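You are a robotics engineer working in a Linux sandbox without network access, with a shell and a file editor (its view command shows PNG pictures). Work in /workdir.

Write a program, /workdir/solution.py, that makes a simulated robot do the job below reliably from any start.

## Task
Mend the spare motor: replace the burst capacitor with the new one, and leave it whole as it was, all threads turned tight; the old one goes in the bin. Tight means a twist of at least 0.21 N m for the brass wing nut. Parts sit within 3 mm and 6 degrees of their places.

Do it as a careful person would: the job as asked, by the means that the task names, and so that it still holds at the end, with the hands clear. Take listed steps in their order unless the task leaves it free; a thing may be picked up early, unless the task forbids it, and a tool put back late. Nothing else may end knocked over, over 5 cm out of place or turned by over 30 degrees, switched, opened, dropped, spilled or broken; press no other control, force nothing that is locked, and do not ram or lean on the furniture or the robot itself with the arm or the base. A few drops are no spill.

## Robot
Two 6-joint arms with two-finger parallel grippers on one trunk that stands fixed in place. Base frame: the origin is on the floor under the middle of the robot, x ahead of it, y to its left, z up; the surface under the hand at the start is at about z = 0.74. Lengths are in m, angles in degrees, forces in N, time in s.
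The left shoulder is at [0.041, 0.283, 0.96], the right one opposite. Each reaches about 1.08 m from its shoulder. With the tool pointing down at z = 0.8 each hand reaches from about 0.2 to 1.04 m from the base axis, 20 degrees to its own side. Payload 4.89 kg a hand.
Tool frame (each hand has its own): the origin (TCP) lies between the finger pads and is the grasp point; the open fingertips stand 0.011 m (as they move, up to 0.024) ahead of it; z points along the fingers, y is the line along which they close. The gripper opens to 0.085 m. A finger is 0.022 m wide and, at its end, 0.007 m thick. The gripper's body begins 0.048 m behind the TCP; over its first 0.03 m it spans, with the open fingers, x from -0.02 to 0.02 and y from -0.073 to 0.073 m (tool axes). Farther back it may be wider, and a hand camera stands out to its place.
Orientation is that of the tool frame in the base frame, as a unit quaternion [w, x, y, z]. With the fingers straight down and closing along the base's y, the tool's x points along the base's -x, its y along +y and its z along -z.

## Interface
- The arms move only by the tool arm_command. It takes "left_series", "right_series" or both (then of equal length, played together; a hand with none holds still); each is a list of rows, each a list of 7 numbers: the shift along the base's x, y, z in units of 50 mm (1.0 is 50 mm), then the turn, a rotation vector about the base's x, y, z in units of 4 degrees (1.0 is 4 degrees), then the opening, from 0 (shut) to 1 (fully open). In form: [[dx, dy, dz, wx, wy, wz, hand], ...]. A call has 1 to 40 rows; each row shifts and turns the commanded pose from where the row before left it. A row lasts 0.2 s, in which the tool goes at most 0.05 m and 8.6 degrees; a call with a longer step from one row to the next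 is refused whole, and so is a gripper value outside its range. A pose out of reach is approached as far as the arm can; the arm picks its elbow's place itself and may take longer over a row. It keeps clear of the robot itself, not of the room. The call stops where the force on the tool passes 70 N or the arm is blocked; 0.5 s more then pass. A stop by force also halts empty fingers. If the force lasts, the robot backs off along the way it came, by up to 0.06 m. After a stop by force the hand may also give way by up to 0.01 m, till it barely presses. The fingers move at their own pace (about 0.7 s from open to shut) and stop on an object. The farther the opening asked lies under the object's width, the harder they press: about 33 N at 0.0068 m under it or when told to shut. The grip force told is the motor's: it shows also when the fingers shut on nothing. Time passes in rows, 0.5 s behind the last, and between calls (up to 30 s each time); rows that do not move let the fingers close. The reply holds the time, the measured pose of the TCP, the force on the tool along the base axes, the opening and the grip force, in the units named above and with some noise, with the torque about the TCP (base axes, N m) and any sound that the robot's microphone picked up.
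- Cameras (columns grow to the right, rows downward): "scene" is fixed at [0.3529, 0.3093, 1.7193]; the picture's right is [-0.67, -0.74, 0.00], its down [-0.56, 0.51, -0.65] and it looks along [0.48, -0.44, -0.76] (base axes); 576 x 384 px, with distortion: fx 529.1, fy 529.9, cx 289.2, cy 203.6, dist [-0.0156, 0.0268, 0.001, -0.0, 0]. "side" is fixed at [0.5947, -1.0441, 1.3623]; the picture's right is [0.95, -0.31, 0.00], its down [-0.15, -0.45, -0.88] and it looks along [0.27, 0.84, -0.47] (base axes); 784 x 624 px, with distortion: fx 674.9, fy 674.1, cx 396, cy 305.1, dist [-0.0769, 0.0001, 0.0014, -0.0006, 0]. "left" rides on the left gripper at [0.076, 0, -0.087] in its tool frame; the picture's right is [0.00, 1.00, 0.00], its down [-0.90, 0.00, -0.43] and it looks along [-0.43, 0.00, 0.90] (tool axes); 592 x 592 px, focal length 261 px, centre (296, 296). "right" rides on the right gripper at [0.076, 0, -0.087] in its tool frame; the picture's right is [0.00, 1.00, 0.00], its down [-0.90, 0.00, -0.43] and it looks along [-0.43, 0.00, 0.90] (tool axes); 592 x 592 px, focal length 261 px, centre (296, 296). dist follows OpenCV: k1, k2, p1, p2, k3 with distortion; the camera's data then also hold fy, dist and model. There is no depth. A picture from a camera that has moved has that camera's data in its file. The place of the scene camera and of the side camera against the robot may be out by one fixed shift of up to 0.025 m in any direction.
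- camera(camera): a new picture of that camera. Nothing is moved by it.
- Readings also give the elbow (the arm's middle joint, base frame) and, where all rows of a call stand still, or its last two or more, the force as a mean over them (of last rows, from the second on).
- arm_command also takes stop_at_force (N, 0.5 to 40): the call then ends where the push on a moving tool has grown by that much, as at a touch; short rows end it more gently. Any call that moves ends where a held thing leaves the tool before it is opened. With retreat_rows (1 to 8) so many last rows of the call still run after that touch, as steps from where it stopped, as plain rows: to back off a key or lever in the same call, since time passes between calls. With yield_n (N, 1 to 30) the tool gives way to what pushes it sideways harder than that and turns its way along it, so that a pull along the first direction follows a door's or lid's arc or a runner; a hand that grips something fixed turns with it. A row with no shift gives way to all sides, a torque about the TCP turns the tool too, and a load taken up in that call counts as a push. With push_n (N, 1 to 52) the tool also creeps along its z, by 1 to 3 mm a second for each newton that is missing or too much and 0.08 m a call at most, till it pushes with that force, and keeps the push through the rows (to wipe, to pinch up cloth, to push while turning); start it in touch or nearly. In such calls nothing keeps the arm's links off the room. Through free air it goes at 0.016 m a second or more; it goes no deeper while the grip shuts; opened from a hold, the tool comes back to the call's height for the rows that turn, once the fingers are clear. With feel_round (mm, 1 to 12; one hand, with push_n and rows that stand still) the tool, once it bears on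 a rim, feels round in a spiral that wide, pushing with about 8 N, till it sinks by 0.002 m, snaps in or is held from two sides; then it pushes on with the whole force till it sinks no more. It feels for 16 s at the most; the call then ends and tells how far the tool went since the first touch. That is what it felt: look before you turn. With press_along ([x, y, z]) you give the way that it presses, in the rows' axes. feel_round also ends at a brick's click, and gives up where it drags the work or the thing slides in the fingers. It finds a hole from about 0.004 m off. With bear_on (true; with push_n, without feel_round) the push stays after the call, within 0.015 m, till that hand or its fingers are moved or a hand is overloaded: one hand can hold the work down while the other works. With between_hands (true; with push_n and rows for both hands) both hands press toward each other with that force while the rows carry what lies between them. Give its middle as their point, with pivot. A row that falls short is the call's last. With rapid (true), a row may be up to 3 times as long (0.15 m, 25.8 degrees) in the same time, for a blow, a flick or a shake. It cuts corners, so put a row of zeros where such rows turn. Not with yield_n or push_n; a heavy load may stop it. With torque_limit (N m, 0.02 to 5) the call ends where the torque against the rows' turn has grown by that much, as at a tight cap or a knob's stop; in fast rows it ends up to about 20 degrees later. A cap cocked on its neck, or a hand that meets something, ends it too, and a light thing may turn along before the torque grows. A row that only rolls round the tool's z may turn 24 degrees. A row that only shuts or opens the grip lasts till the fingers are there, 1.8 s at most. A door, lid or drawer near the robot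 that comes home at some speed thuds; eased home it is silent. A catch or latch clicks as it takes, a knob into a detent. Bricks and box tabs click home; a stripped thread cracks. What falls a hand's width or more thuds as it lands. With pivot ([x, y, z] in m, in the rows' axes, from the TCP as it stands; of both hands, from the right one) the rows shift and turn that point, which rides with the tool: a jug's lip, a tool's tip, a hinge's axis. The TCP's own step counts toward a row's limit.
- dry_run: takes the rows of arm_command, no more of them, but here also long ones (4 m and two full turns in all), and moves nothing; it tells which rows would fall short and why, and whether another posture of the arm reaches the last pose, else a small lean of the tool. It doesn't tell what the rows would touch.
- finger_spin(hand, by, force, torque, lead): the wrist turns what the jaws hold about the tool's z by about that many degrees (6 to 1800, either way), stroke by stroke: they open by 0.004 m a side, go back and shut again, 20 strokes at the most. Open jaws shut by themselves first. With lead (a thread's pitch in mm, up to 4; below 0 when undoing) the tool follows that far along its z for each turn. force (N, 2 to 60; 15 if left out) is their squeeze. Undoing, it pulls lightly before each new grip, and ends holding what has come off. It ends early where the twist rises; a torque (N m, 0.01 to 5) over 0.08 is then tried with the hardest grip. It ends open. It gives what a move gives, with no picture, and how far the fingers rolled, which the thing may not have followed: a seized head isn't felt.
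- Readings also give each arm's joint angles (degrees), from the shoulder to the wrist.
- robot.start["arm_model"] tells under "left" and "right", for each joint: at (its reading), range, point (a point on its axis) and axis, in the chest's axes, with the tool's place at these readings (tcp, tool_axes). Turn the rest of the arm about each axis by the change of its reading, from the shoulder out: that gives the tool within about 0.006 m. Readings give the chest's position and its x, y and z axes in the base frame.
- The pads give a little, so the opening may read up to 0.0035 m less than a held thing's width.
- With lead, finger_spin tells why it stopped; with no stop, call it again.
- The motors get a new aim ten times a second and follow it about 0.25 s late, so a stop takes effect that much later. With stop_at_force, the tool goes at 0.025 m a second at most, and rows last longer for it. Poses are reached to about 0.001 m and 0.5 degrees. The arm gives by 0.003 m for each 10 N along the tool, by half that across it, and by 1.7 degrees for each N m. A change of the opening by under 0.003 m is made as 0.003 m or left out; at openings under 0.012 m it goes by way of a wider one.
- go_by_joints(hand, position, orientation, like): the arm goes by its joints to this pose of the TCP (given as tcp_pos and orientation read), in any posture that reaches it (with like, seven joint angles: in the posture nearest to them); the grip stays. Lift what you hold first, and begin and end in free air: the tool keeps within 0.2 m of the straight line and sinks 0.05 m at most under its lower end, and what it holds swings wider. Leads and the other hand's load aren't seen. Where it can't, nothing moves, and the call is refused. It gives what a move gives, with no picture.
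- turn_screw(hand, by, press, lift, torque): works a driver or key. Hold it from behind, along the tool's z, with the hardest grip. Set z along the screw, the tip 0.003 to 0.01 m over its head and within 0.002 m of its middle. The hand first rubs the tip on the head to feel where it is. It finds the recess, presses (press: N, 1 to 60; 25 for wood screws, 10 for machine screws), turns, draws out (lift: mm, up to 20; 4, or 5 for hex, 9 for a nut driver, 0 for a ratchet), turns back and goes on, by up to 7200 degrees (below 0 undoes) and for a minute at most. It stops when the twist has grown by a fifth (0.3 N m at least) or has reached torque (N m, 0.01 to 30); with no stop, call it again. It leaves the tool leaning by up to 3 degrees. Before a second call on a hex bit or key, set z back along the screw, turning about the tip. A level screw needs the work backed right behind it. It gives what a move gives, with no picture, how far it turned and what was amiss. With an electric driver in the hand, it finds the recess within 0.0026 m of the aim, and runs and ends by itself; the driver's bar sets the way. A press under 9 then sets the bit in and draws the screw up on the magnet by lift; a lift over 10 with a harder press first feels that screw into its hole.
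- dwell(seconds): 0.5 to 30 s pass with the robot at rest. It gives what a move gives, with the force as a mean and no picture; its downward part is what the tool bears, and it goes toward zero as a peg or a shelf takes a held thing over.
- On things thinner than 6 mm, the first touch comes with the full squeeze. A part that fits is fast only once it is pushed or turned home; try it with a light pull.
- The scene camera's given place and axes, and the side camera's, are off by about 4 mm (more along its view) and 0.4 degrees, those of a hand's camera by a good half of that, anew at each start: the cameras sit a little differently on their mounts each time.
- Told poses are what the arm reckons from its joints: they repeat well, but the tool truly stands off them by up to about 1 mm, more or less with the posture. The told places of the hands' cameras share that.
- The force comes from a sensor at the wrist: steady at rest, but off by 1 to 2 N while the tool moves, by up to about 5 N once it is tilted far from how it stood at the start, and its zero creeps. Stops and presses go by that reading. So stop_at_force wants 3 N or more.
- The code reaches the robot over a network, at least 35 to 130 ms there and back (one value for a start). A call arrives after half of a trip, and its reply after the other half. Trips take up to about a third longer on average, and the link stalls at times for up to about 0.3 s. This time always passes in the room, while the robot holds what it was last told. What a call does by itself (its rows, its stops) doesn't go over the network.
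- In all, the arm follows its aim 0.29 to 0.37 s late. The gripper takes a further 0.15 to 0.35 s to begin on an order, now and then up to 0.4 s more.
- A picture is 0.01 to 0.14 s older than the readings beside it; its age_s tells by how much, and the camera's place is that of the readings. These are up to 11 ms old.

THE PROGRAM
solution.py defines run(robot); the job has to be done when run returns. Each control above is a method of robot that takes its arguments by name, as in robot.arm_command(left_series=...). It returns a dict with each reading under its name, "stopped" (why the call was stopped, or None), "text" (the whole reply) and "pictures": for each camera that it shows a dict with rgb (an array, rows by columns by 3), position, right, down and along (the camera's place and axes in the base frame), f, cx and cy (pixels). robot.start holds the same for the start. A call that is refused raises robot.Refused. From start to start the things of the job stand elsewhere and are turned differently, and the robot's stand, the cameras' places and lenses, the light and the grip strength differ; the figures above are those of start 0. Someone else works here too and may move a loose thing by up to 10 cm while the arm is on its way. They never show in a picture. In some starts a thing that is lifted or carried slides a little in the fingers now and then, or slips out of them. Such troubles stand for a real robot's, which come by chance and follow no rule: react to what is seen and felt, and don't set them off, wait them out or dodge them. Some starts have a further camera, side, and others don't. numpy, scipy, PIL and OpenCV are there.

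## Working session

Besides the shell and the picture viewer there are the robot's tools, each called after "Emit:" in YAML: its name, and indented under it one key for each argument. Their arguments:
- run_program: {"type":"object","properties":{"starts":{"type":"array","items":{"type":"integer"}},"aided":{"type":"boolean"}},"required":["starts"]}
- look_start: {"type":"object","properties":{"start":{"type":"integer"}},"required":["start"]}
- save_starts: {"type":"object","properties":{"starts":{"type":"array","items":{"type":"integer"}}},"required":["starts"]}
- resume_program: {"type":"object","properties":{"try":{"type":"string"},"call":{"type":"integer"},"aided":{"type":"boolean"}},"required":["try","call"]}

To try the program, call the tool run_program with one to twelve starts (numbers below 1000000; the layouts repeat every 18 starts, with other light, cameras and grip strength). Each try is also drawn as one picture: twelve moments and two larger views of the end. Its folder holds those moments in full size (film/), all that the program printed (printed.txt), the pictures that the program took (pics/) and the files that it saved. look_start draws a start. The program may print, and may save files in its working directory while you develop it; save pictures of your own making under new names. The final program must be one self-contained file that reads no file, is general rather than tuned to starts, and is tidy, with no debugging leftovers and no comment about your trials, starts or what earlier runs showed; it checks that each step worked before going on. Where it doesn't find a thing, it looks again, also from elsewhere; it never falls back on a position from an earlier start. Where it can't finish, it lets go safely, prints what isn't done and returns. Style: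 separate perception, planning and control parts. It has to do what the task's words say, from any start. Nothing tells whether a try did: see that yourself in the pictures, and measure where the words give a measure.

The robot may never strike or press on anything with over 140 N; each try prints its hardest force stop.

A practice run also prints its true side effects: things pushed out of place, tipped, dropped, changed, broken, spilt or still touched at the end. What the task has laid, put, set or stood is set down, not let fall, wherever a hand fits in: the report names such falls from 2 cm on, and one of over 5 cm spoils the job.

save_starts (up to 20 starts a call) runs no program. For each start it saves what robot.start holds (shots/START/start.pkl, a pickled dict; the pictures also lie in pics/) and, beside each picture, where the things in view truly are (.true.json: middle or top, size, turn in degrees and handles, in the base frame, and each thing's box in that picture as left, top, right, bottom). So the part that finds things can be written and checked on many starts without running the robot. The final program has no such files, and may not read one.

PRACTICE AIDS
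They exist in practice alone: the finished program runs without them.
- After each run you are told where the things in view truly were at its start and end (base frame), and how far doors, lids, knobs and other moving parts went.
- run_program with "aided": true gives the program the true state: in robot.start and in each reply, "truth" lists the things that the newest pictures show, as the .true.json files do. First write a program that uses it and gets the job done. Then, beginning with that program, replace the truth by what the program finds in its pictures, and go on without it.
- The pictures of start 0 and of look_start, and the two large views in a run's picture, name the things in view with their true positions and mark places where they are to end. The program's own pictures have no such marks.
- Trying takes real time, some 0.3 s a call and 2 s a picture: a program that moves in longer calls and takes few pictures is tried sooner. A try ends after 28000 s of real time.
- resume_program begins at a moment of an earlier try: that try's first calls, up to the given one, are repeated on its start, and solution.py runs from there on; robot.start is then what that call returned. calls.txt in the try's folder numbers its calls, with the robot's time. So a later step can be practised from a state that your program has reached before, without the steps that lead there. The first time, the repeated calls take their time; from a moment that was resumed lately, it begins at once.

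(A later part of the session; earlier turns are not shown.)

```bash
cd /workdir; cat src/d_find.py
```

```text
# ======================================================================================
# Perception: finding things
# ======================================================================================

def find_mount(view):
    """How the camera really sits on the hand, from where the open fingers show; None if unclear."""
    offsets = grid((6 * MM, 6 * MM, 8 * MM), 0.8 * MM) @ view.tool[:3, :3].T
    scores = edge_match(OPEN_PADS, [view], view.tool, offsets, 1.2, masked=False)
    guess = shift(*offsets[np.argmax(scores)]) @ view.tool
    found, share = fit_edges(OPEN_PADS, [view], guess, (2 * MM,) * 3 + (0.25,) * 3, view.camera, masked=False)
    return inverse(found) @ view.camera if share > 0.55 else None


def middle_of(look):
    return (look.shape.corners.min(0) + look.shape.corners.max(0)) / 2 * (0, 0, 1)


def resting(look, turn, point):
    """The pose of a part that is turned so and rests with its middle over this point."""
    over = apply(turn, middle_of(look))
    return shift(point[0] - over[0], point[1] - over[1], point[2] - apply(turn, look.shape.corners)[:, 2].min()) @ turn


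def turned_about(look, where, span):
    """Poses turned about the vertical, by up to span either way."""
    span = min(span, look.period / 2 - 1e-6)
    count = int(span / look.turn)
    pivot = shift(*apply(where, middle_of(look)))
    return [pivot @ spin(z=k * look.turn) @ inverse(pivot) @ where for k in range(-count, count + 1)]


def likely_places(look, views, guesses, spans, count):
    """The shifts, within these spans, that take the guesses to patches of the part's colour."""
    step = 2 * look.step
    offsets = grid((*spans, 0), step)
    match = np.max([colour_match(look.shape, look.colour, views, where, offsets)
                    for where in guesses[::len(guesses) // 6 + 1]], 0).reshape(2 * round(spans[0] / step) + 1, -1)
    size = np.ptp(look.shape.corners[:, :2], axis=0).mean()
    peaks = (cv2.GaussianBlur(match, (0, 0), 0.08 * size / step) - cv2.GaussianBlur(match, (0, 0), 0.6 * size / step)).ravel()
    places = []
    while len(places) < count and peaks.max() > 0.08:
        places.append(offsets[np.argmax(peaks)])
        peaks[np.linalg.norm(offsets - places[-1], axis=1) < 0.6 * size] = 0
    return places


def search(look, views, guesses, offsets, slack, axes=None):
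    """The pose that suits the pictures best, from among the guesses and these shifts of them, and its score.

    slack is for fit_edges, about the part's middle and in the base axes, or else in those given.
    """
    shape, core = look.shape, apply(guesses[0], look.shape.core) + offsets.mean(0)
    views = [view for view in views if view.shows(view.project(core)).mean() > 0.3]
    if not views:
        return None, 0.0
    pixels_per_step = max(look.step * view.focal / np.linalg.norm(view.eye - core.mean(0)) for view in views)
    blur = 1.2 if pixels_per_step < 2.4 else 2.0
    colours = np.array([colour_match(shape, look.colour, views, where, offsets) for where in guesses])
    ranked = []
    for k in np.argsort(-colours.max(1))[:120]:
        likely = colours[k] >= 0.7 * colours.max()
        if likely.any():
            scores = edge_match(shape, views, guesses[k], offsets[likely], blur) * colours[k][likely]
            ranked.append((scores.max(), k, shift(*offsets[likely][np.argmax(scores)]) @ guesses[k]))
    results = []
    for _, _, start in sorted(ranked, reverse=True)[:5]:
        where, share = fit_edges(shape, views, start, slack, pose(apply(start, middle_of(look)), axes), 1.5 * blur)
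        results.append((where, share * colour_match(shape, look.colour, views, where, np.zeros((1, 3)))[0]))
    return max(results, key=lambda result: result[1])


def search_level(look, views, guesses, spans, slack, wanted=lambda where: True):
    """As search, for guesses that may be shifted sideways within these spans; wanted may rule out poses."""
    near = 8 * look.step
    places = likely_places(look, views, guesses, spans, 6) if max(spans) > near else []
    around = grid((*np.minimum(spans, near), 0), look.step)
    results = [search(look, views, guesses, around + offset, slack) for offset in places or [np.zeros(3)]]
    return max([(None, 0.0)] + [result for result in results if result[1] and wanted(result[0])], key=lambda result: result[1])


def turned_to_key(views, capacitor):
    """The capacitor's pose, turned about its axis to where its dark key rib and its tabs show.

    Also tells by how much that is likelier than the opposite way round.
    """
    tabs = CAPACITOR_SHAPE.solids[2:]
    rib = np.array([(-0.0248, 0, z) for z in np.linspace(0.007, 0.023, 5)])
    options = np.array([capacitor @ spin(z=yaw) for yaw in np.arange(0, 360, 2.0)])
    votes = np.zeros(len(options))
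    for view in views:
        eyes = [apply(inverse(where), view.eye) for where in options]
        pixels = view.project(np.array([apply(where, rib) for where in options]))
        facing = np.array([-(eye[0] + 0.0225) / np.hypot(eye[0] + 0.0225, eye[1]) for eye in eyes])
        level = sample(view.level, pixels)
        darker = np.minimum(np.roll(level, 9, 0), np.roll(level, -9, 0)) - level
        votes += np.clip(2 * facing, 0, 1) * (np.clip(darker / 0.25 - 0.7, -0.7, 2) * view.shows(pixels)).mean(1)
        for k, (where, eye) in enumerate(zip(options, eyes)):
            pixels, normals = edge_pixels(view, np.vstack([tab.edges_from(eye) for tab in tabs]), where)
            votes[k] += 2 * (edge_strength(view.contrast(pixels, normals, 0.7), 0.7) * view.shows(pixels)).mean()
    best = np.argmax(votes)
    return options[best], votes[best] - np.roll(votes, len(votes) // 2 - best + 2)[:5].max()


def find_unit(views):
    """The unit's pose, from its hood, anywhere in front of the robot; None if it does not show."""
    guesses = turned_about(HOOD_LOOK, shift(0.75, 0, TABLE_HEIGHT + HOOD_SEAT), 60)
    hood, score = search_level(HOOD_LOOK, views, guesses, (0.3, 0.6), (5 * MM, 5 * MM, 5 * MM, 0, 0, 3))
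    return raised(hood, -HOOD_SEAT) if score > 0.37 else None


def adjusted(thing, views, span, turn, rise=0.0):
    """A thing's pose, if it is still within a small span, turn and rise of where it was; else None."""
    look = thing.look
    offsets = grid((span, span, rise), look.step)
    slack = (2 * MM, 2 * MM, rise / 2, 0, 0, min(turn / 2, 4))
    where, score = search(look, views, turned_about(look, thing.pose, turn), offsets, slack)
    return where if score > 0.27 else None


def on_its_seat(thing, views):
    """The pose and score of a thing that sits on its seat, all the way down or not."""
    look, depth = thing.look, thing.part.depth
    offsets = grid((look.step, look.step, depth / 2), look.step) + (0, 0, depth / 2)
    guesses = turned_about(look, thing.home, 180 if thing.part is NUT else 0)
    return search(look, views, guesses, offsets, (MM, MM, 2 * MM, 0, 0, 4 if thing.part is NUT else 1))


def attitudes(thing, fallen):
    """The ways in which a loose thing may be turned: as it is set down, or after a fall."""
    look = thing.look
    if thing.part is TERMINAL:
        yaws, rolls, pitches = ((range(-60, 61, 20), range(-90, 91, 18), range(-90, 91, 18)) if fallen
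                                else ((0, -20, 20), (0, -15, 15), range(-60, 31, 15)))
        return [spin(z=heading(thing.home) + yaw - 15 * thing.side) @ spin(roll, pitch)
                for yaw in yaws for roll in rolls for pitch in pitches if np.hypot(roll, pitch) <= 100]
    if not fallen:
        return turned_about(look, np.eye(4), 180)
    return [spin(z=yaw) @ turn for turn in look.falls for yaw in np.arange(0, 360, min(1.5 * look.turn, 8))]


def find_loose(thing, views, bench, centre, spans, fallen=False):
    """The pose and score of a thing that rests on the table or another level surface, about that centre."""
    look = thing.look
    sway = 10 if fallen or thing.part is TERMINAL else 0
    slack = (3 * MM, 3 * MM, 0.7 * MM if sway else 0.3 * MM, sway, sway, 5)
    turns = attitudes(thing, fallen)
    results = [(None, 0.0)]
    for level in bench.levels(thing, centre, spans) if turns else ():
        guesses = [resting(look, turn, (*centre[:2], level)) for turn in turns]
        results.append(search_level(look, views, guesses, spans, slack, lambda where: bench.can_rest(thing, where, level)))
    return max(results, key=lambda result: result[1])


def find(thing, views, bench, centre, spans):
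    """Where a thing is, within these spans of the centre; None if it does not show there."""
    results = [find_loose(thing, views, bench, centre, spans)]
    if bench.seat_is_open(thing) and (np.abs(place(thing.home) - centre)[:2] < np.add(spans, 0.02)).all():
        results.append(on_its_seat(thing, views))
    if thing.astray or max(score for _, score in results) < 0.35:
        where, score = find_loose(thing, views, bench, centre, spans, fallen=True)
        results.append((where, score - 0.03))
    where, score = max(results, key=lambda result: result[1])
    return where if score > 0.3 else None


def held(load, view):
    """How a load lies in the fingers now. It can sink between the pads, and a tall one shows a swing."""
    look, part, axes = load.thing.look, load.thing.part, view.tool[:3, :3]
    guesses = turned_about(look, view.tool @ load.grip, 24 if part is NUT else 0)
    swing, roll = 12 if part in (HOOD, CAPACITOR) else 0, 0 if part is TERMINAL else 3
    where, score = search(look, [view], guesses, np.zeros((1, 3)), (0.15 * MM, 0.1 * MM, 0.3 * MM, 0, 0, roll), axes)
    pads = view.tool @ shift(z=part.grip_depth)
    swings = [pads @ spin(y=angle) @ inverse(pads) @ guess for angle in range(-swing, swing + 1, 2) for guess in guesses]
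    sinks = np.outer(np.arange(-2, 15) * MM, axes @ (-axes[2] * (1, 0, 1)))
    slid, slid_score = search(look, [view], swings, sinks, (0.15 * MM, 0.1 * MM, MM, 0, swing / 12, roll), axes)
    if slid_score > 1.15 * score + 0.03:
        where, score = slid, slid_score
    return inverse(view.tool) @ where if score > 0.22 else load.grip


class FreeTable:
    """A map of the bare table top around the unit, up to the table's front edge."""

    CELL = 5 * MM

    def __init__(self, views, unit):
        self.corner = unit @ shift(-0.35, -0.6)
        rows, columns = np.mgrid[:100, :240]
        points = apply(self.corner, np.dstack([rows, columns, 0 * rows]) * self.CELL)
        before_board = (rows >= 44) & (rows < 58) & (np.abs(columns - 120) < 80)
        wood, steps, seen = (np.zeros(rows.shape) for _ in range(3))
        for view in views:
            pixels = view.project(points)
            shown = view.shows(pixels) > 0.9
            if shown[before_board].mean() > 0.2:
                tone = np.dstack([cv2.medianBlur(sample(image, pixels), 3) for image in (view.red, view.blue, view.level)])
                wood += shown & (np.abs(tone - np.median(tone[before_board & shown], axis=0)) < (0.06, 0.07, 0.7)).all(-1)
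                both = shown & np.roll(shown, 2, 0)
                steps += both * (np.abs(tone - np.roll(tone, 2, 0)).clip(0, (0.03, 0.03, 0.2)) @ (2, 2, 1))
                seen += both
        steps /= np.maximum(seen, 1)
        lines = [row + slope * (columns[0] - 120) for row in range(3, 52) for slope in np.arange(-0.6, 0.6, 0.005)]
        front = max(lines, key=lambda line: steps[np.rint(line).clip(0, 99).astype(int), columns[0]].mean())
        bare = np.pad((wood > 0) & (rows > front - 1), 1)
        self.distance = cv2.distanceTransform(bare.astype(np.uint8), cv2.DIST_L2, 5)[1:-1, 1:-1] * self.CELL

    def room(self, points):
        """How far the points keep from the border of the bare table, at the least."""
        cells = apply(inverse(self.corner), points)[:, 1::-1] / self.CELL
        return float(sample(self.distance, cells).min()) - self.CELL
```

```bash
cd /workdir; cat src/e_plan.py
```

```text
# ======================================================================================
# Planning: reach, clearance, grasps and places
# ======================================================================================

FULL_OPENING = 0.085


class Reach:
    """What one arm can reach, from its joint model."""

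    def __init__(self, start, side):
        model = start["arm_model"][side]
        point, axis, tcp = np.array(model["point"]), np.array(model["axis"]), np.array(model["tcp"])
        across = axis[1] * np.sign(axis[1][1])
        in_plane = np.eye(3) - np.outer(across, across)
        self.shoulder = np.array(start["chest position"]) + (*point[0][:2], point[1][2])
        self.span = sum(np.linalg.norm(in_plane @ (point[b] - point[a])) for a, b in ((1, 3), (3, 4)))
        back = ((tcp - point[5]) @ axis[6]) * axis[6]
        wrist, self.tool_length = tcp - back, np.linalg.norm(back)
        self.sideways = (wrist - point[0]) @ across
        self.wrist_length = np.linalg.norm(in_plane @ (wrist - point[4]))

    def bearing(self, tool):
        """The direction in which the arm stretches; the wrist's roll is counted from it."""
        wrist = place(tool) - self.tool_length * tool[:3, 2] - self.shoulder
        return np.degrees(np.arctan2(wrist[1], wrist[0]) - np.arcsin(self.sideways / np.hypot(*wrist[:2])))

    def spare(self, tool):
        """How much farther the arm could stretch."""
        left = spin(z=self.bearing(tool))[:3, 1]
        outward = np.cross(tool[:3, 2], left)
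        joint = (place(tool) - self.tool_length * tool[:3, 2] - self.sideways * left
                 - self.wrist_length * outward / np.linalg.norm(outward))
        return self.span - np.linalg.norm(joint - self.shoulder)

    def roll(self, tool):
        return wrap(lean_and_yaw(tool)[1] - self.bearing(tool))

    def allows(self, tool, margin=2 * MM):
        return self.spare(tool) >= margin and abs(self.roll(tool)) < 165

    def eased(self, tool, margin=4 * MM):
        """The pose, with the fingers leaning outward as far as it takes to reach it."""
        left = spin(z=self.bearing(tool))[:3, 1]
        for lean in range(0, 41):
            leaning = pose(place(tool), (spin(*(-lean * left)) @ tool)[:3, :3])
            if self.spare(leaning) >= margin:
                break
        return leaning

    def between(self, a, b, stride, turn):
        """Even steps from one pose to another, rolling the way that the wrist allows."""
        ends = [np.r_[place(p), lean_and_yaw(p)[0], self.bearing(p) + self.roll(p)] for p in (a, b)]
        way = ends[1] - ends[0]
        count = int(np.ceil(max(np.linalg.norm(way[:3]) / stride,
                                (np.linalg.norm(way[3:6]) + abs(way[6])) / turn, 1)))
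        states = ends[0] + np.arange(1, count + 1)[:, None] / count * way
        return [pose(s[:3]) @ spin(*s[3:6]) @ spin(z=s[6]) @ FINGERS_DOWN for s in states]


def lean_and_yaw(tool):
    """A tool's orientation as a turn about the vertical and then a lean, a rotation vector."""
    level = tool @ FINGERS_DOWN
    axis = np.cross([0, 0, 1], level[:3, 2])
    lean = axis / (np.linalg.norm(axis) + 1e-12) * tilt(level)
    return lean, heading(spin(*-lean) @ level)


def tool_down(xyz, yaw=0.0, lean=0.0):
    """Fingers down; at yaw 0 the camera is on the robot's side, and lean points them away from it."""
    return upright(xyz, yaw) @ spin(y=-lean) @ FINGERS_DOWN


def skin(blocks, step=9 * MM):
    """Points on the surfaces of some blocks."""
    points = []
    for block in blocks:
        axes = [np.linspace(a, b, int(np.ceil(abs(b - a) / step)) + 1) for a, b in zip(block.low, block.high)]
        grid = np.array(list(itertools.product(*axes)))
        if block.is_round:
            middle, radius = (block.low + block.high)[:2] / 2, (block.high - block.low)[0] / 2
            out = grid[:, :2] - middle
            grid[:, :2] = middle + out * np.minimum(1, radius / (np.linalg.norm(out, axis=1, keepdims=True) + 1e-9))
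        points.append(grid[block.distance(grid) > -1e-6])
    return np.vstack(points)


@functools.lru_cache(maxsize=None)
def hand_skin(opening):
    half, tip = opening / 2, finger_tip(opening)
    blocks = [Block((-0.02, -0.04, -0.08), (0.02, 0.04, -0.048)),
              Block.column(0.04, -0.2, -0.075),
              Block((-0.057, -0.02, -0.125), (-0.04, 0.02, -0.085)),
              Block((0.05, -0.025, -0.125), (0.1, 0.025, -0.07))]
    for side in (-1, 1):
        blocks += [Block((-0.011, side * half, tip - 0.038), (0.011, side * (half + 0.008), tip)),
                   Block((-0.008, side * half, tip - 0.038), (0.008, side * (half + 0.015), tip - 0.008)),
                   Block((-0.02, side * half, -0.05), (0.02, side * (half + 0.031), tip - 0.037)),
                   Block((-0.02, side * 0.04, -0.11), (0.02, side * (0.064 + 0.2 * half), -0.048))]
    return skin(blocks)


def clearance(points, poses, obstacles):
    """The least distance between a body, at any of some poses, and the obstacles; up to 6 cm."""
    world = np.vstack([apply(p, points) for p in poses])
    hull = corners(world.min(0), world.max(0))
    least = 0.06
    for where, block in obstacles:
        local = apply(inverse(where), hull)
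        if np.maximum(local.min(0) - block.high, block.low - local.max(0)).max() < least:
            least = min(least, block.distance(apply(inverse(where), world)).min())
    return least


class Bench:
    """Where everything is, as far as is known, and the plans that follow from that."""

    def __init__(self, unit, things):
        self.unit, self.things = unit, things
        self.free_table = None

    @property
    def table_z(self):
        return self.unit[2, 3]

    def obstacles(self, without=(), leads=True):
        found = [(self.unit, block) for block in MOTOR_BLOCKS]
        for thing in self.things:
            if thing.pose is not None and thing not in without:
                found += [(thing.pose, block) for block in thing.part.blocks]
                if leads and thing.part is TERMINAL and not thing.at_home:
                    found.append((self.unit, lead_block(thing.side)))
        return found

    def surfaces(self, thing):
        """The level tops that a loose thing can rest on, as (pose, block) pairs."""
        found = [(self.unit, TABLE), (self.unit, BOARD)]
        for other in self.things:
            if other.pose is not None and other is not thing and thing.part not in (HOOD, BIN):
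                if other.part is BIN:
                    found.append((other.pose, Block((-0.07, -0.06, 0), (0.07, 0.06, BIN_FLOOR))))
                elif other.part is HOOD and thing.part is NUT:
                    found.append((other.pose, HOOD.blocks[0]))
        return found

    def levels(self, thing, point, spans=(0, 0)):
        """The heights of the surfaces within these spans of a point, the highest first."""
        found = set()
        for where, block in self.surfaces(thing):
            local = apply(inverse(where), point)
            if block.distance(np.array([[*local[:2], block.high[2]]]))[0] <= np.hypot(*spans):
                found.add(where[2, 3] + block.high[2])
        return sorted(found, reverse=True) or [self.table_z]

    def can_rest(self, thing, where, level):
        """Whether a pose on that level has a surface under it, and is not taken by something else."""
        middle = apply(where, middle_of(thing.look))
        return (level in self.levels(thing, middle, (5 * MM, 5 * MM))
                and clearance(middle[None], [np.eye(4)], self.obstacles([thing], leads=False)) > 2 * MM)

    def seat_is_open(self, thing):
        """Whether a thing has a seat, with nothing else on it."""
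        return thing.home is not None and not any(
            other is not thing and other.at_home and gap(other.home, thing.home)[0] < 5 * MM for other in self.things)

    def viewpoint(self, reach, target, distance, yaw=0.0, aside=12.0):
        """A clear hand pose that shows the target from that far at least, by that angle off the fingers."""
        for farther in np.arange(0, 0.3, 0.015):
            tool = viewpoint(reach, target, distance + farther, yaw, aside)
            if clearance(hand_skin(FULL_OPENING), [tool], self.obstacles()) > 0.02:
                break
        return tool

    def route(self, reach, start, goal, opening, load=None):
        """Waypoints from one hovering pose to another: up, across and down, clear of everything."""
        body, carried = hand_skin(round(opening, 3)), []
        if load:
            carried = [load.thing]
            body = np.vstack([body, apply(load.grip, skin(load.thing.part.blocks))])
        obstacles = self.obstacles(carried)
        front = -0.13 * self.unit[:3, 0]
        level = max(start[2, 3], goal[2, 3])
        options = []
        for rise, out, back in itertools.product(np.arange(0, 0.2, 0.02), (0, 1), (0, 1)):
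            first, last = (raised(p, level + rise - p[2, 3]) for p in (start, goal))
            stops = [first] + [shift(*front) @ first] * out + [shift(*front) @ last] * back + [last]
            stops = [start] + [reach.eased(p) for p in stops] + [goal]
            leaning = max(gap(stops[1], first)[1], gap(stops[-2], last)[1])
            options.append((rise + 0.07 * (out + back) + 0.004 * leaning, stops))
        at_ends = clearance(body, [start, goal], obstacles)
        best = (-1.0, None)
        for _, stops in sorted(options, key=lambda option: option[0]):
            legs = [reach.between(a, b, 0.012, 8) for a, b in zip(stops, stops[1:])]
            score = min(clearance(body, sum(legs[1:-1], [stops[1]]), obstacles) / 0.018,
                        1 + (clearance(body, legs[0] + legs[-1], obstacles) - min(at_ends - MM, 0.012)) / 0.018)
            if score >= 1:
                return stops[1:]
            best = max(best, (score, stops[1:]), key=lambda option: option[0])
        if best[0] < 0.3:
            raise Trouble("no clear way for the hand")
        return best[1]

    def in_bin(self, where):
        """Whether a pose lies within the bin's walls."""
        return any((np.abs(apply(inverse(thing.pose), place(where))) < (0.075, 0.065, BIN_HEIGHT)).all()
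                   for thing in self.things if thing.part is BIN and thing.pose is not None)

    def lift(self, thing, where):
        """How far a thing has to rise straight up from that pose to be free."""
        if thing.home is not None and np.hypot(*(where - thing.home)[:2, 3]) < 5 * MM:
            return max(thing.home[2, 3] + thing.part.depth + 6 * MM - where[2, 3], 0.0)
        return BIN_HEIGHT + 6 * MM if self.in_bin(where) else 0.02

    def grasp_cost(self, reach, thing, grasp, where):
        """How awkward it is to hold a thing so at that place and to rise straight from it."""
        tool = where @ grasp
        ends = [tool, raised(tool, self.lift(thing, where))]
        if not reach.allows(ends[0]) or not reach.allows(ends[1], -MM):
            return np.inf
        others = self.obstacles([thing] + [t for t in self.things if t.part is thing.part is TERMINAL])
        room = clearance(hand_skin(thing.part.opening), ends, others)
        if room < thing.part.least_room:
            return np.inf
        spare = min(reach.spare(p) for p in ends)
        tightness = max(0, 0.015 - room) + max(0, 0.015 - spare) + max(0, 0.15 - spare) / 50
        return tightness / MM + max(0, abs(reach.roll(tool)) - 100) / 20

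    def choose_goal(self, reach, thing, grasp, goals, limit=np.inf):
        """The cost and pose of the goal that suits a grasp best. goals are (cost, pose) pairs."""
        best = (limit, None)
        for cost, goal in sorted(goals, key=lambda option: option[0]):
            if cost < best[0]:
                cost += self.grasp_cost(reach, thing, grasp, goal)
                if cost < best[0]:
                    best = (cost, goal)
        return best

    def choose_grasp(self, reaches, thing, where, goals):
        """The hand, the grasp and the goal that suit taking a thing from there best; None if none does."""
        best = (np.inf, None)
        for side, reach in reaches.items():
            for cost, grasp in thing.part.grasps():
                if cost < best[0]:
                    cost += self.grasp_cost(reach, thing, grasp, where)
                    extra, goal = self.choose_goal(reach, thing, grasp, goals, best[0] - cost)
                    if goal is not None:
                        best = (cost + extra, (side, grasp, goal))
        return best[1]

    def table_place(self, thing, reach, grip, yaw):
        """The best free place on the table to leave a thing for a while, turned to that yaw."""
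        outline = skin(thing.part.blocks)
        others = self.obstacles([thing])[1:]
        options = []
        for x, y in itertools.product(np.arange(-0.2, 0.1, 0.01), np.arange(-0.42, 0.3, 0.015)):
            where = upright(apply(self.unit, (x, y, 0)), yaw)
            border = self.free_table.room(apply(where, outline))
            if border > 0.012:
                way = np.linalg.norm(place(where) - place(thing.pose))
                options.append((60 * way + 2 * max(0, 0.04 - border) / MM, where))
        best = (np.inf, None)
        for cost, where in sorted(options, key=lambda option: option[0]):
            tool = where @ inverse(grip)
            if cost >= best[0] or not reach.allows(raised(tool, 0.05), 0.02):
                continue
            room = clearance(outline, [where], others + [(self.unit, TERMINAL_ROOM)])
            cost += max(0, 0.045 - room) / MM
            if room > 0.012 and cost < best[0]:
                hand_room = clearance(hand_skin(thing.part.opening), [tool, raised(tool, 0.05)], others)
                cost += max(0, 0.035 - hand_room) / MM
                if hand_room > 0.012 and cost < best[0]:
                    best = (cost, where)
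        return best[1]

    def board_places(self, terminal):
        """Where a terminal can stand on the board beside its post, turned as its lead wants."""
        return [(cost, self.unit @ shift(x, terminal.side * 0.13, BOARD_TOP) @ spin(z=-15 * terminal.side))
                for cost, x in ((0, 0.015), (3, 0.0), (8, -0.01))]

    def lead_route(self, terminal, goal):
        """Poses that take a terminal to over a goal, passing behind the post as its lead does."""
        start, end = ((inverse(self.unit) @ p)[:2, 3] * (1, terminal.side) for p in (terminal.pose, goal))
        passes = [point for point in ((0.035, 0.03), (0.035, 0.09)) if (point[1] - start[1]) * (point[1] - end[1]) < 0]
        if not passes:
            return []
        return [self.unit @ upright((x, terminal.side * out, TERMINAL_SEAT + np.interp(out, (0.09, 0.13), (0.035, 0.015))),
                                    terminal.side * np.interp(out, (0.03, 0.13), (0, -15)))
                for x, out in [start, *(passes if start[1] < end[1] else passes[::-1]), end]]

    def beneath(self, thing):
        """Where a thing comes to rest if it drops straight down."""
        if thing.at_home:
            return thing.home if thing.part is not NUT else thing.pose
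        return upright((*place(thing.pose)[:2], self.levels(thing, place(thing.pose))[0]), heading(thing.pose))


def gripped_pose(thing):
    """The pose that a thing takes when the jaws close on it: they straighten a leaning terminal."""
    if thing.part is not TERMINAL or thing.at_home:
        return thing.pose
    where, look = thing.pose, thing.look
    turn = pose(rot=where[:3, :3]) @ spin(y=np.degrees(np.arctan2(where[2, 0], where[2, 2])))
    level = apply(where, look.shape.corners)[:, 2].min()
    return resting(look, turn, (*apply(where, middle_of(look))[:2], level))


def has_slid(grip, load):
    """Whether a load lies notably otherwise in the fingers than with that grip."""
    point = (0, 0, load.thing.part.grip_height)
    return np.linalg.norm(apply(grip, point) - apply(load.grip, point)) > 2.5 * MM or tilt(inverse(grip) @ load.grip) > 4


def rest_pose(reach):
    return tool_down(reach.shoulder + (0.44, -0.09 * np.sign(reach.shoulder[1]), 0.16))


def bin_places(bin_pose):
    """Where a capacitor can stand in the bin, as (cost, pose) pairs."""
    offsets = [(0, 0), (0.025, 0), (-0.025, 0), (0, 0.018), (0, -0.018)]
    return [(150 * np.hypot(x, y) + abs(yaw) / 90, upright(apply(bin_pose, (x, y, BIN_FLOOR)), yaw))
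            for x, y in offsets for yaw in (0, 45, -45, 90, -90)]


def viewpoint(reach, target, distance, yaw, aside):
    """A hand pose that shows the target from that far, by that angle off the fingers."""
    tool = tool_down((0, 0, 0), yaw)
    for _ in range(4):
        camera = pose(rot=tool[:3, :3]) @ CAMERA_MOUNT @ spin(x=aside)
        tool = reach.eased(pose(target - apply(camera, (0, 0, distance)), tool[:3, :3]), 0.01)
    return tool
```

```bash
cd /workdir; cat src/f_hand.py src/g_work.py
```

```text
# ======================================================================================
# Control: one hand
# ======================================================================================

class Hand:
    """Moves one arm and keeps its latest readings."""

    def __init__(self, robot, side):
        self.robot, self.side = robot, side
        self.reach = Reach(robot.start, side)
        self.reading = robot.start
        self.aim = self.pose
        self.opening = FULL_OPENING
        self.mount = CAMERA_MOUNT
        self.load = None
        self.heard = []

    @property
    def pose(self):
        w, x, y, z = self.reading[self.side + "_orientation"]
        return pose(self.reading[self.side + "_tcp_pos"], Rotation.from_quat([x, y, z, w]).as_matrix())

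    @property
    def width(self):
        return self.reading[self.side + "_width"]

    @property
    def twist(self):
        return self.reading[self.side + "_moment"][2]

    @property
    def is_empty(self):
        """Whether the jaws have shut on nothing."""
        return self.width < 1.5 * MM

    def holds(self, part):
        return -3 * MM < self.width - part.width < 2 * MM

    def carry(self, thing, grip):
        self.load = Load(thing, grip)
        thing.pose = self.pose @ grip

    def tool_for(self, where):
        """The hand's pose that puts its load there."""
        return where @ inverse(self.load.grip)

    def look(self):
        picture = self.robot.camera(camera=self.side)["pictures"][self.side]
        axes = np.array([picture["right"], picture["down"], picture["along"]]).T
        turn = Rotation.from_matrix(axes @ CAMERA_MOUNT[:3, :3].T).as_matrix()
        return View(picture, pose(place(self.pose), turn), self.mount, self.width)

    def play(self, steps, rest=0, **options):
        """Run through steps, one a row, then stand for some rows. Returns why it stopped, if it did.

        A step is a pose for the hand or an opening for the jaws.
        """
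        steps = list(steps) + [None] * rest
        for start in range(0, len(steps), 40):
            stopped = self._command(steps[start:start + 40], **options)
            if stopped and "left the tool" in stopped:
                self._command([None] * 4)
            if self.load:
                self.carry(*self.load)
                if self.is_empty:
                    raise Trouble(f"the {self.load.thing.name} slipped out of the fingers")
            if stopped:
                return stopped
        return None

    def _command(self, steps, **options):
        rows = [self._row(step) for step in steps]
        self.reading = self.robot.arm_command(**{self.side + "_series": rows}, **options)
        self.heard += [text[6:].strip() for text in self.reading["text"].split("\n") if text.startswith("heard:")]
        if self.reading["stopped"] or "push_n" in options:
            self.aim = self.pose
        return self.reading["stopped"]

    def _row(self, step):
        before = self.aim
        if isinstance(step, np.ndarray):
            self.aim = step
        elif step is not None:
            self.opening = step
        turn = Rotation.from_matrix(self.aim[:3, :3] @ before[:3, :3].T).as_rotvec(degrees=True)
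        way = (place(self.aim) - place(before)) / 0.05
        return [float(value) for value in (*way, *turn / 4, self.opening / FULL_OPENING)]

    def move(self, *stops, stride=0.012, last_stride=None, rest=2, **options):
        """Go through some poses, by stride a row; last_stride is for the way to the last of them."""
        poses = [self.aim]
        for stop in stops:
            poses += self.reach.between(poses[-1], stop, last_stride if last_stride and stop is stops[-1] else stride, 8)
        return self.play(poses[1:], rest, **options)

    def go(self, *stops, **options):
        """As move, where nothing should stop the hand."""
        stopped = self.move(*stops, **options)
        if stopped:
            raise Trouble(f"the {self.side} hand was {stopped}")

    def creep(self, target, force=8.0):
        """Go gently to a pose close to other things, and take out what is left of the way."""
        self.go(target, stride=5 * MM, stop_at_force=force)
        for _ in range(2):
            distance, angle = gap(self.pose, target)
            if distance < 0.7 * MM and angle < 0.5:
                break
            self.aim = self.pose
            self.go(target)

    def lower(self, depth, force=4.0):
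        """Go straight down until something is touched; tells whether it was."""
        return bool(self.move(raised(self.aim, -depth), stride=3 * MM, rest=0, stop_at_force=force))

    def back_off(self):
        self.aim = self.pose
        self.move(raised(self.aim, 0.012), self.reach.eased(raised(self.aim, 0.04)))

    def comes_free(self):
        """Whether the load follows a light pull; if it does not, the hand goes back."""
        level = self.pose[2, 3]
        self.move(raised(self.aim, 3 * MM))
        if self.pose[2, 3] - level > 2 * MM:
            return True
        self.play([raised(self.aim, -3 * MM)])
        return False

    def rolled(self, angle, rate=22.5, pitch=0.0):
        """The steps of a turn about the load's axis, counter-clockwise as seen from above."""
        count = int(np.ceil(abs(angle) / rate))
        axis = shift(*place(self.load.grip)[:2])
        return [raised(self.aim @ axis @ spin(z=-done) @ inverse(axis), done * pitch / 360)
                for done in np.arange(1, count + 1) * angle / count]

    def press(self, force, feel=None):
        """Push straight down; with feel, search that far around for the way in."""
        options = {"feel_round": feel / MM} if feel else {}
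        return self.play([], 3 if feel else 10, push_n=force, press_along=[0, 0, -1], **options)

    def set_jaws(self, opening):
        self.play([opening], 1)


# ======================================================================================
# Control: looking for things, taking and placing them
# ======================================================================================

class Worker:
    """Handles the things on the bench, with one hand at a time."""

    def __init__(self, robot):
        self.hands = {side: Hand(robot, side) for side in ("left", "right")}
        self.reaches = {side: hand.reach for side, hand in self.hands.items()}
        self.hand = self.hands["right"]
        self.bench = None

    # ---- getting about ----

    def use(self, side):
        """Make this the working hand, with the other one out of its way."""
        if side != self.hand.side:
            self.withdraw()
            self.hand = self.hands[side]
        return self.hand

    def use_nearest(self, point):
        return self.use(max(self.reaches, key=lambda side: self.reaches[side].spare(tool_down(point))))

    def withdraw(self):
        goal = rest_pose(self.hand.reach)
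        if gap(self.hand.pose, goal)[0] > 0.02:
            self.travel(goal)

    def travel(self, goal, opening=FULL_OPENING):
        """Take the hand, and its load if it has one, to a pose in free air."""
        hand = self.hand
        if gap(hand.aim, hand.pose)[0] > 1.2 * MM:
            hand.aim = hand.pose
        if self.bench is None:
            stops = [goal]
        elif hand.load:
            stops = self.bench.route(hand.reach, hand.aim, goal, hand.load.thing.part.width, hand.load)
        else:
            stops = self.bench.route(hand.reach, hand.aim, goal, max(opening, hand.opening))
            hand.opening = opening
        hand.go(*stops, stride=0.025 if hand.load else 0.04, last_stride=0.012 if self.bench else None)

    # ---- looking ----

    def calibrate(self):
        """Measure how the camera sits on the working hand, against other backgrounds if need be."""
        for yaw in (30, -30, 0):
            mount = find_mount(self.hand.look())
            if mount is not None:
                self.hand.mount = mount
                return
            self.travel(rest_pose(self.hand.reach) @ spin(z=yaw))

    def views_of(self, point, distance, yaws, aside=12.0):
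        """Pictures of a point, with the hand turned to each of these yaws."""
        hand, views = self.use_nearest(point), []
        for yaw in yaws:
            self.travel((self.bench.viewpoint if self.bench else viewpoint)(hand.reach, point, distance, yaw, aside))
            views.append(hand.look())
        return views

    def overview(self, yaw=0.0):
        """Pictures of the table around the unit, from high up."""
        spots = ((-0.04, -0.27, 0), (-0.08, -0.08, 0), (-0.08, 0.16, 0), (-0.02, 0.32, 0))
        return [view for spot in apply(self.bench.unit, spots) for view in self.views_of(spot, 0.44, [yaw], 18)]

    def look_around(self, thing):
        """Find a thing roughly, anywhere on the table."""
        for yaw in (0, 60, -60):
            where = find(thing, self.overview(yaw), self.bench, place(self.bench.unit), (0.3, 0.55))
            if where is not None:
                return where
        raise Trouble(f"the {thing.name} is not to be seen")

    def examine(self, thing):
        """Measure a thing's pose from close by; if it is not where it was, look farther afield."""
        for _ in range(3):
            if thing.pose is None:
                thing.pose = self.look_around(thing)
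            top = apply(thing.pose, middle_of(thing.look)) + (0, 0, 0.4 * thing.part.blocks[0].high[2])
            views = self.views_of(top, 0.19, (-70 * thing.side, 0) if thing.part is TERMINAL else (60, -60))
            where = find(thing, views, self.bench, top, (0.015, 0.015))
            if where is not None:
                thing.pose = where
                return
            where = find(thing, views, self.bench, top, (0.13, 0.13))
            thing.pose = self.look_around(thing) if where is None else where
        raise Trouble(f"the {thing.name} does not show clearly")

    def check_seated(self, thing):
        self.examine(thing)
        if not thing.is_seated:
            raise Trouble(f"the {thing.name} is not down on its seat")

    # ---- taking ----

    def take(self, thing, goals):
        """Grip a thing so that it can go to one of the goals, (cost, pose) pairs. Returns that goal."""
        plan = self.bench.choose_grasp(self.reaches, thing, gripped_pose(thing), goals)
        if plan is None:
            raise Trouble(f"no hand can take the {thing.name} there")
        side, grasp, goal = plan
        hand, part = self.use(side), thing.part
        self.travel(hand.reach.eased(raised(gripped_pose(thing) @ grasp, part.hover)), part.opening)
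        thing.astray = True
        if not (thing.at_home and part in (TERMINAL, CAPACITOR)):
            seen = adjusted(thing, [hand.look()], 4 * MM, 6)
            if seen is None:
                raise Trouble(f"the {thing.name} is not where it was")
            thing.pose = seen
        where = gripped_pose(thing)
        hand.go(hand.reach.eased(raised(where @ grasp, 0.02), 2 * MM))
        hand.creep(where @ grasp, 6)
        hand.set_jaws(0)
        if not hand.holds(part):
            hand.set_jaws(part.opening)
            raise Trouble(f"the jaws missed the {thing.name}")
        grip = inverse(hand.pose) @ where
        hand.carry(thing, shift(y=-apply(grip, (0, 0, part.grip_height))[1]) @ grip)
        thing.astray = False
        return goal

    def lift(self):
        """Draw the load straight up until it is free."""
        hand, thing = self.hand, self.hand.load.thing
        hand.go(hand.reach.eased(raised(hand.aim, self.bench.lift(thing, thing.pose)), MM), stride=4 * MM)

    # ---- placing ----

    def bring(self, where, height):
        """Carry the load to that height over a pose. Returns a picture taken there."""
        hand, thing = self.hand, self.hand.load.thing
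        above = hand.reach.eased(raised(hand.tool_for(where), height + 8 * MM))
        if thing.part is TERMINAL:
            hand.go(*(hand.reach.eased(hand.tool_for(p)) for p in self.bench.lead_route(thing, where)), above)
        else:
            self.travel(above)
        view, grip = hand.look(), hand.load.grip
        hand.carry(thing, held(hand.load, view))
        if has_slid(grip, hand.load) and np.isinf(self.bench.grasp_cost(hand.reach, thing, inverse(hand.load.grip), where)):
            raise Trouble(f"the {thing.name} slid in the fingers")
        hand.creep(raised(hand.tool_for(where), height))
        return view

    def let_go(self):
        thing, self.hand.load = self.hand.load.thing, None
        self.hand.set_jaws(thing.part.opening)
        self.hand.back_off()

    def set_down(self, where):
        thing = self.hand.load.thing
        self.bring(where, 0.012)
        if not self.hand.lower(0.022) or thing.pose[2, 3] > where[2, 3] + 9 * MM:
            raise Trouble(f"the {thing.name} did not come down on its place")
        self.let_go()
        thing.pose = raised(thing.pose, where[2, 3] - thing.pose[2, 3])

    def park(self):
        """Set the load down on a free place."""
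        hand, (thing, grip) = self.hand, self.hand.load
        if thing.part is TERMINAL:
            where = self.bench.choose_goal(hand.reach, thing, inverse(grip), self.bench.board_places(thing))[1]
        else:
            yaw = heading(self.bench.unit) if thing.part is HOOD else -lean_and_yaw(inverse(grip))[1]
            where = self.bench.table_place(thing, hand.reach, grip, yaw)
        if where is None:
            raise Trouble(f"there is no free place for the {thing.name}")
        self.set_down(where)

    def move_aside(self, thing):
        self.examine(thing)
        self.take(thing, [(0, thing.pose)])
        self.lift()
        self.park()

    def insert(self, seat, force, turns=(0, 0, 0)):
        """Lower the load onto its seat, feeling for the way in; each new try is turned as given."""
        hand, thing = self.hand, self.hand.load.thing
        for turn in turns:
            self.lift()
            self.bring(seat @ spin(z=turn), thing.part.depth + 5 * MM)
            hand.lower(thing.height + 3 * MM, force)
            if not thing.has_entered:
                hand.press(8, feel=4 * MM)
                hand.lower(thing.height + 3 * MM, force)
            if thing.has_entered:
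                return
        raise Trouble(f"the {thing.name} did not find its seat")

    # ---- after a trouble ----

    def recover(self):
        """Get the working hand empty and into free air, setting down what it still holds."""
        hand = self.hand
        hand.aim = hand.pose
        if hand.load and hand.is_empty:
            thing, hand.load = hand.load.thing, None
            thing.pose, thing.astray = self.bench.beneath(thing), True
        if not hand.load:
            hand.back_off()
        elif hand.load.thing.has_entered:
            self.let_go()
        else:
            self.lift()
            hand.carry(hand.load.thing, held(hand.load, hand.look()))
            self.park()

    def leave(self):
        """Take the hand clear; a load that found no place is first lowered onto what is beneath it."""
        if self.hand.load:
            if not self.hand.is_empty:
                self.hand.lower(self.hand.pose[2, 3] - self.bench.table_z)
            self.let_go()
        self.withdraw()
```

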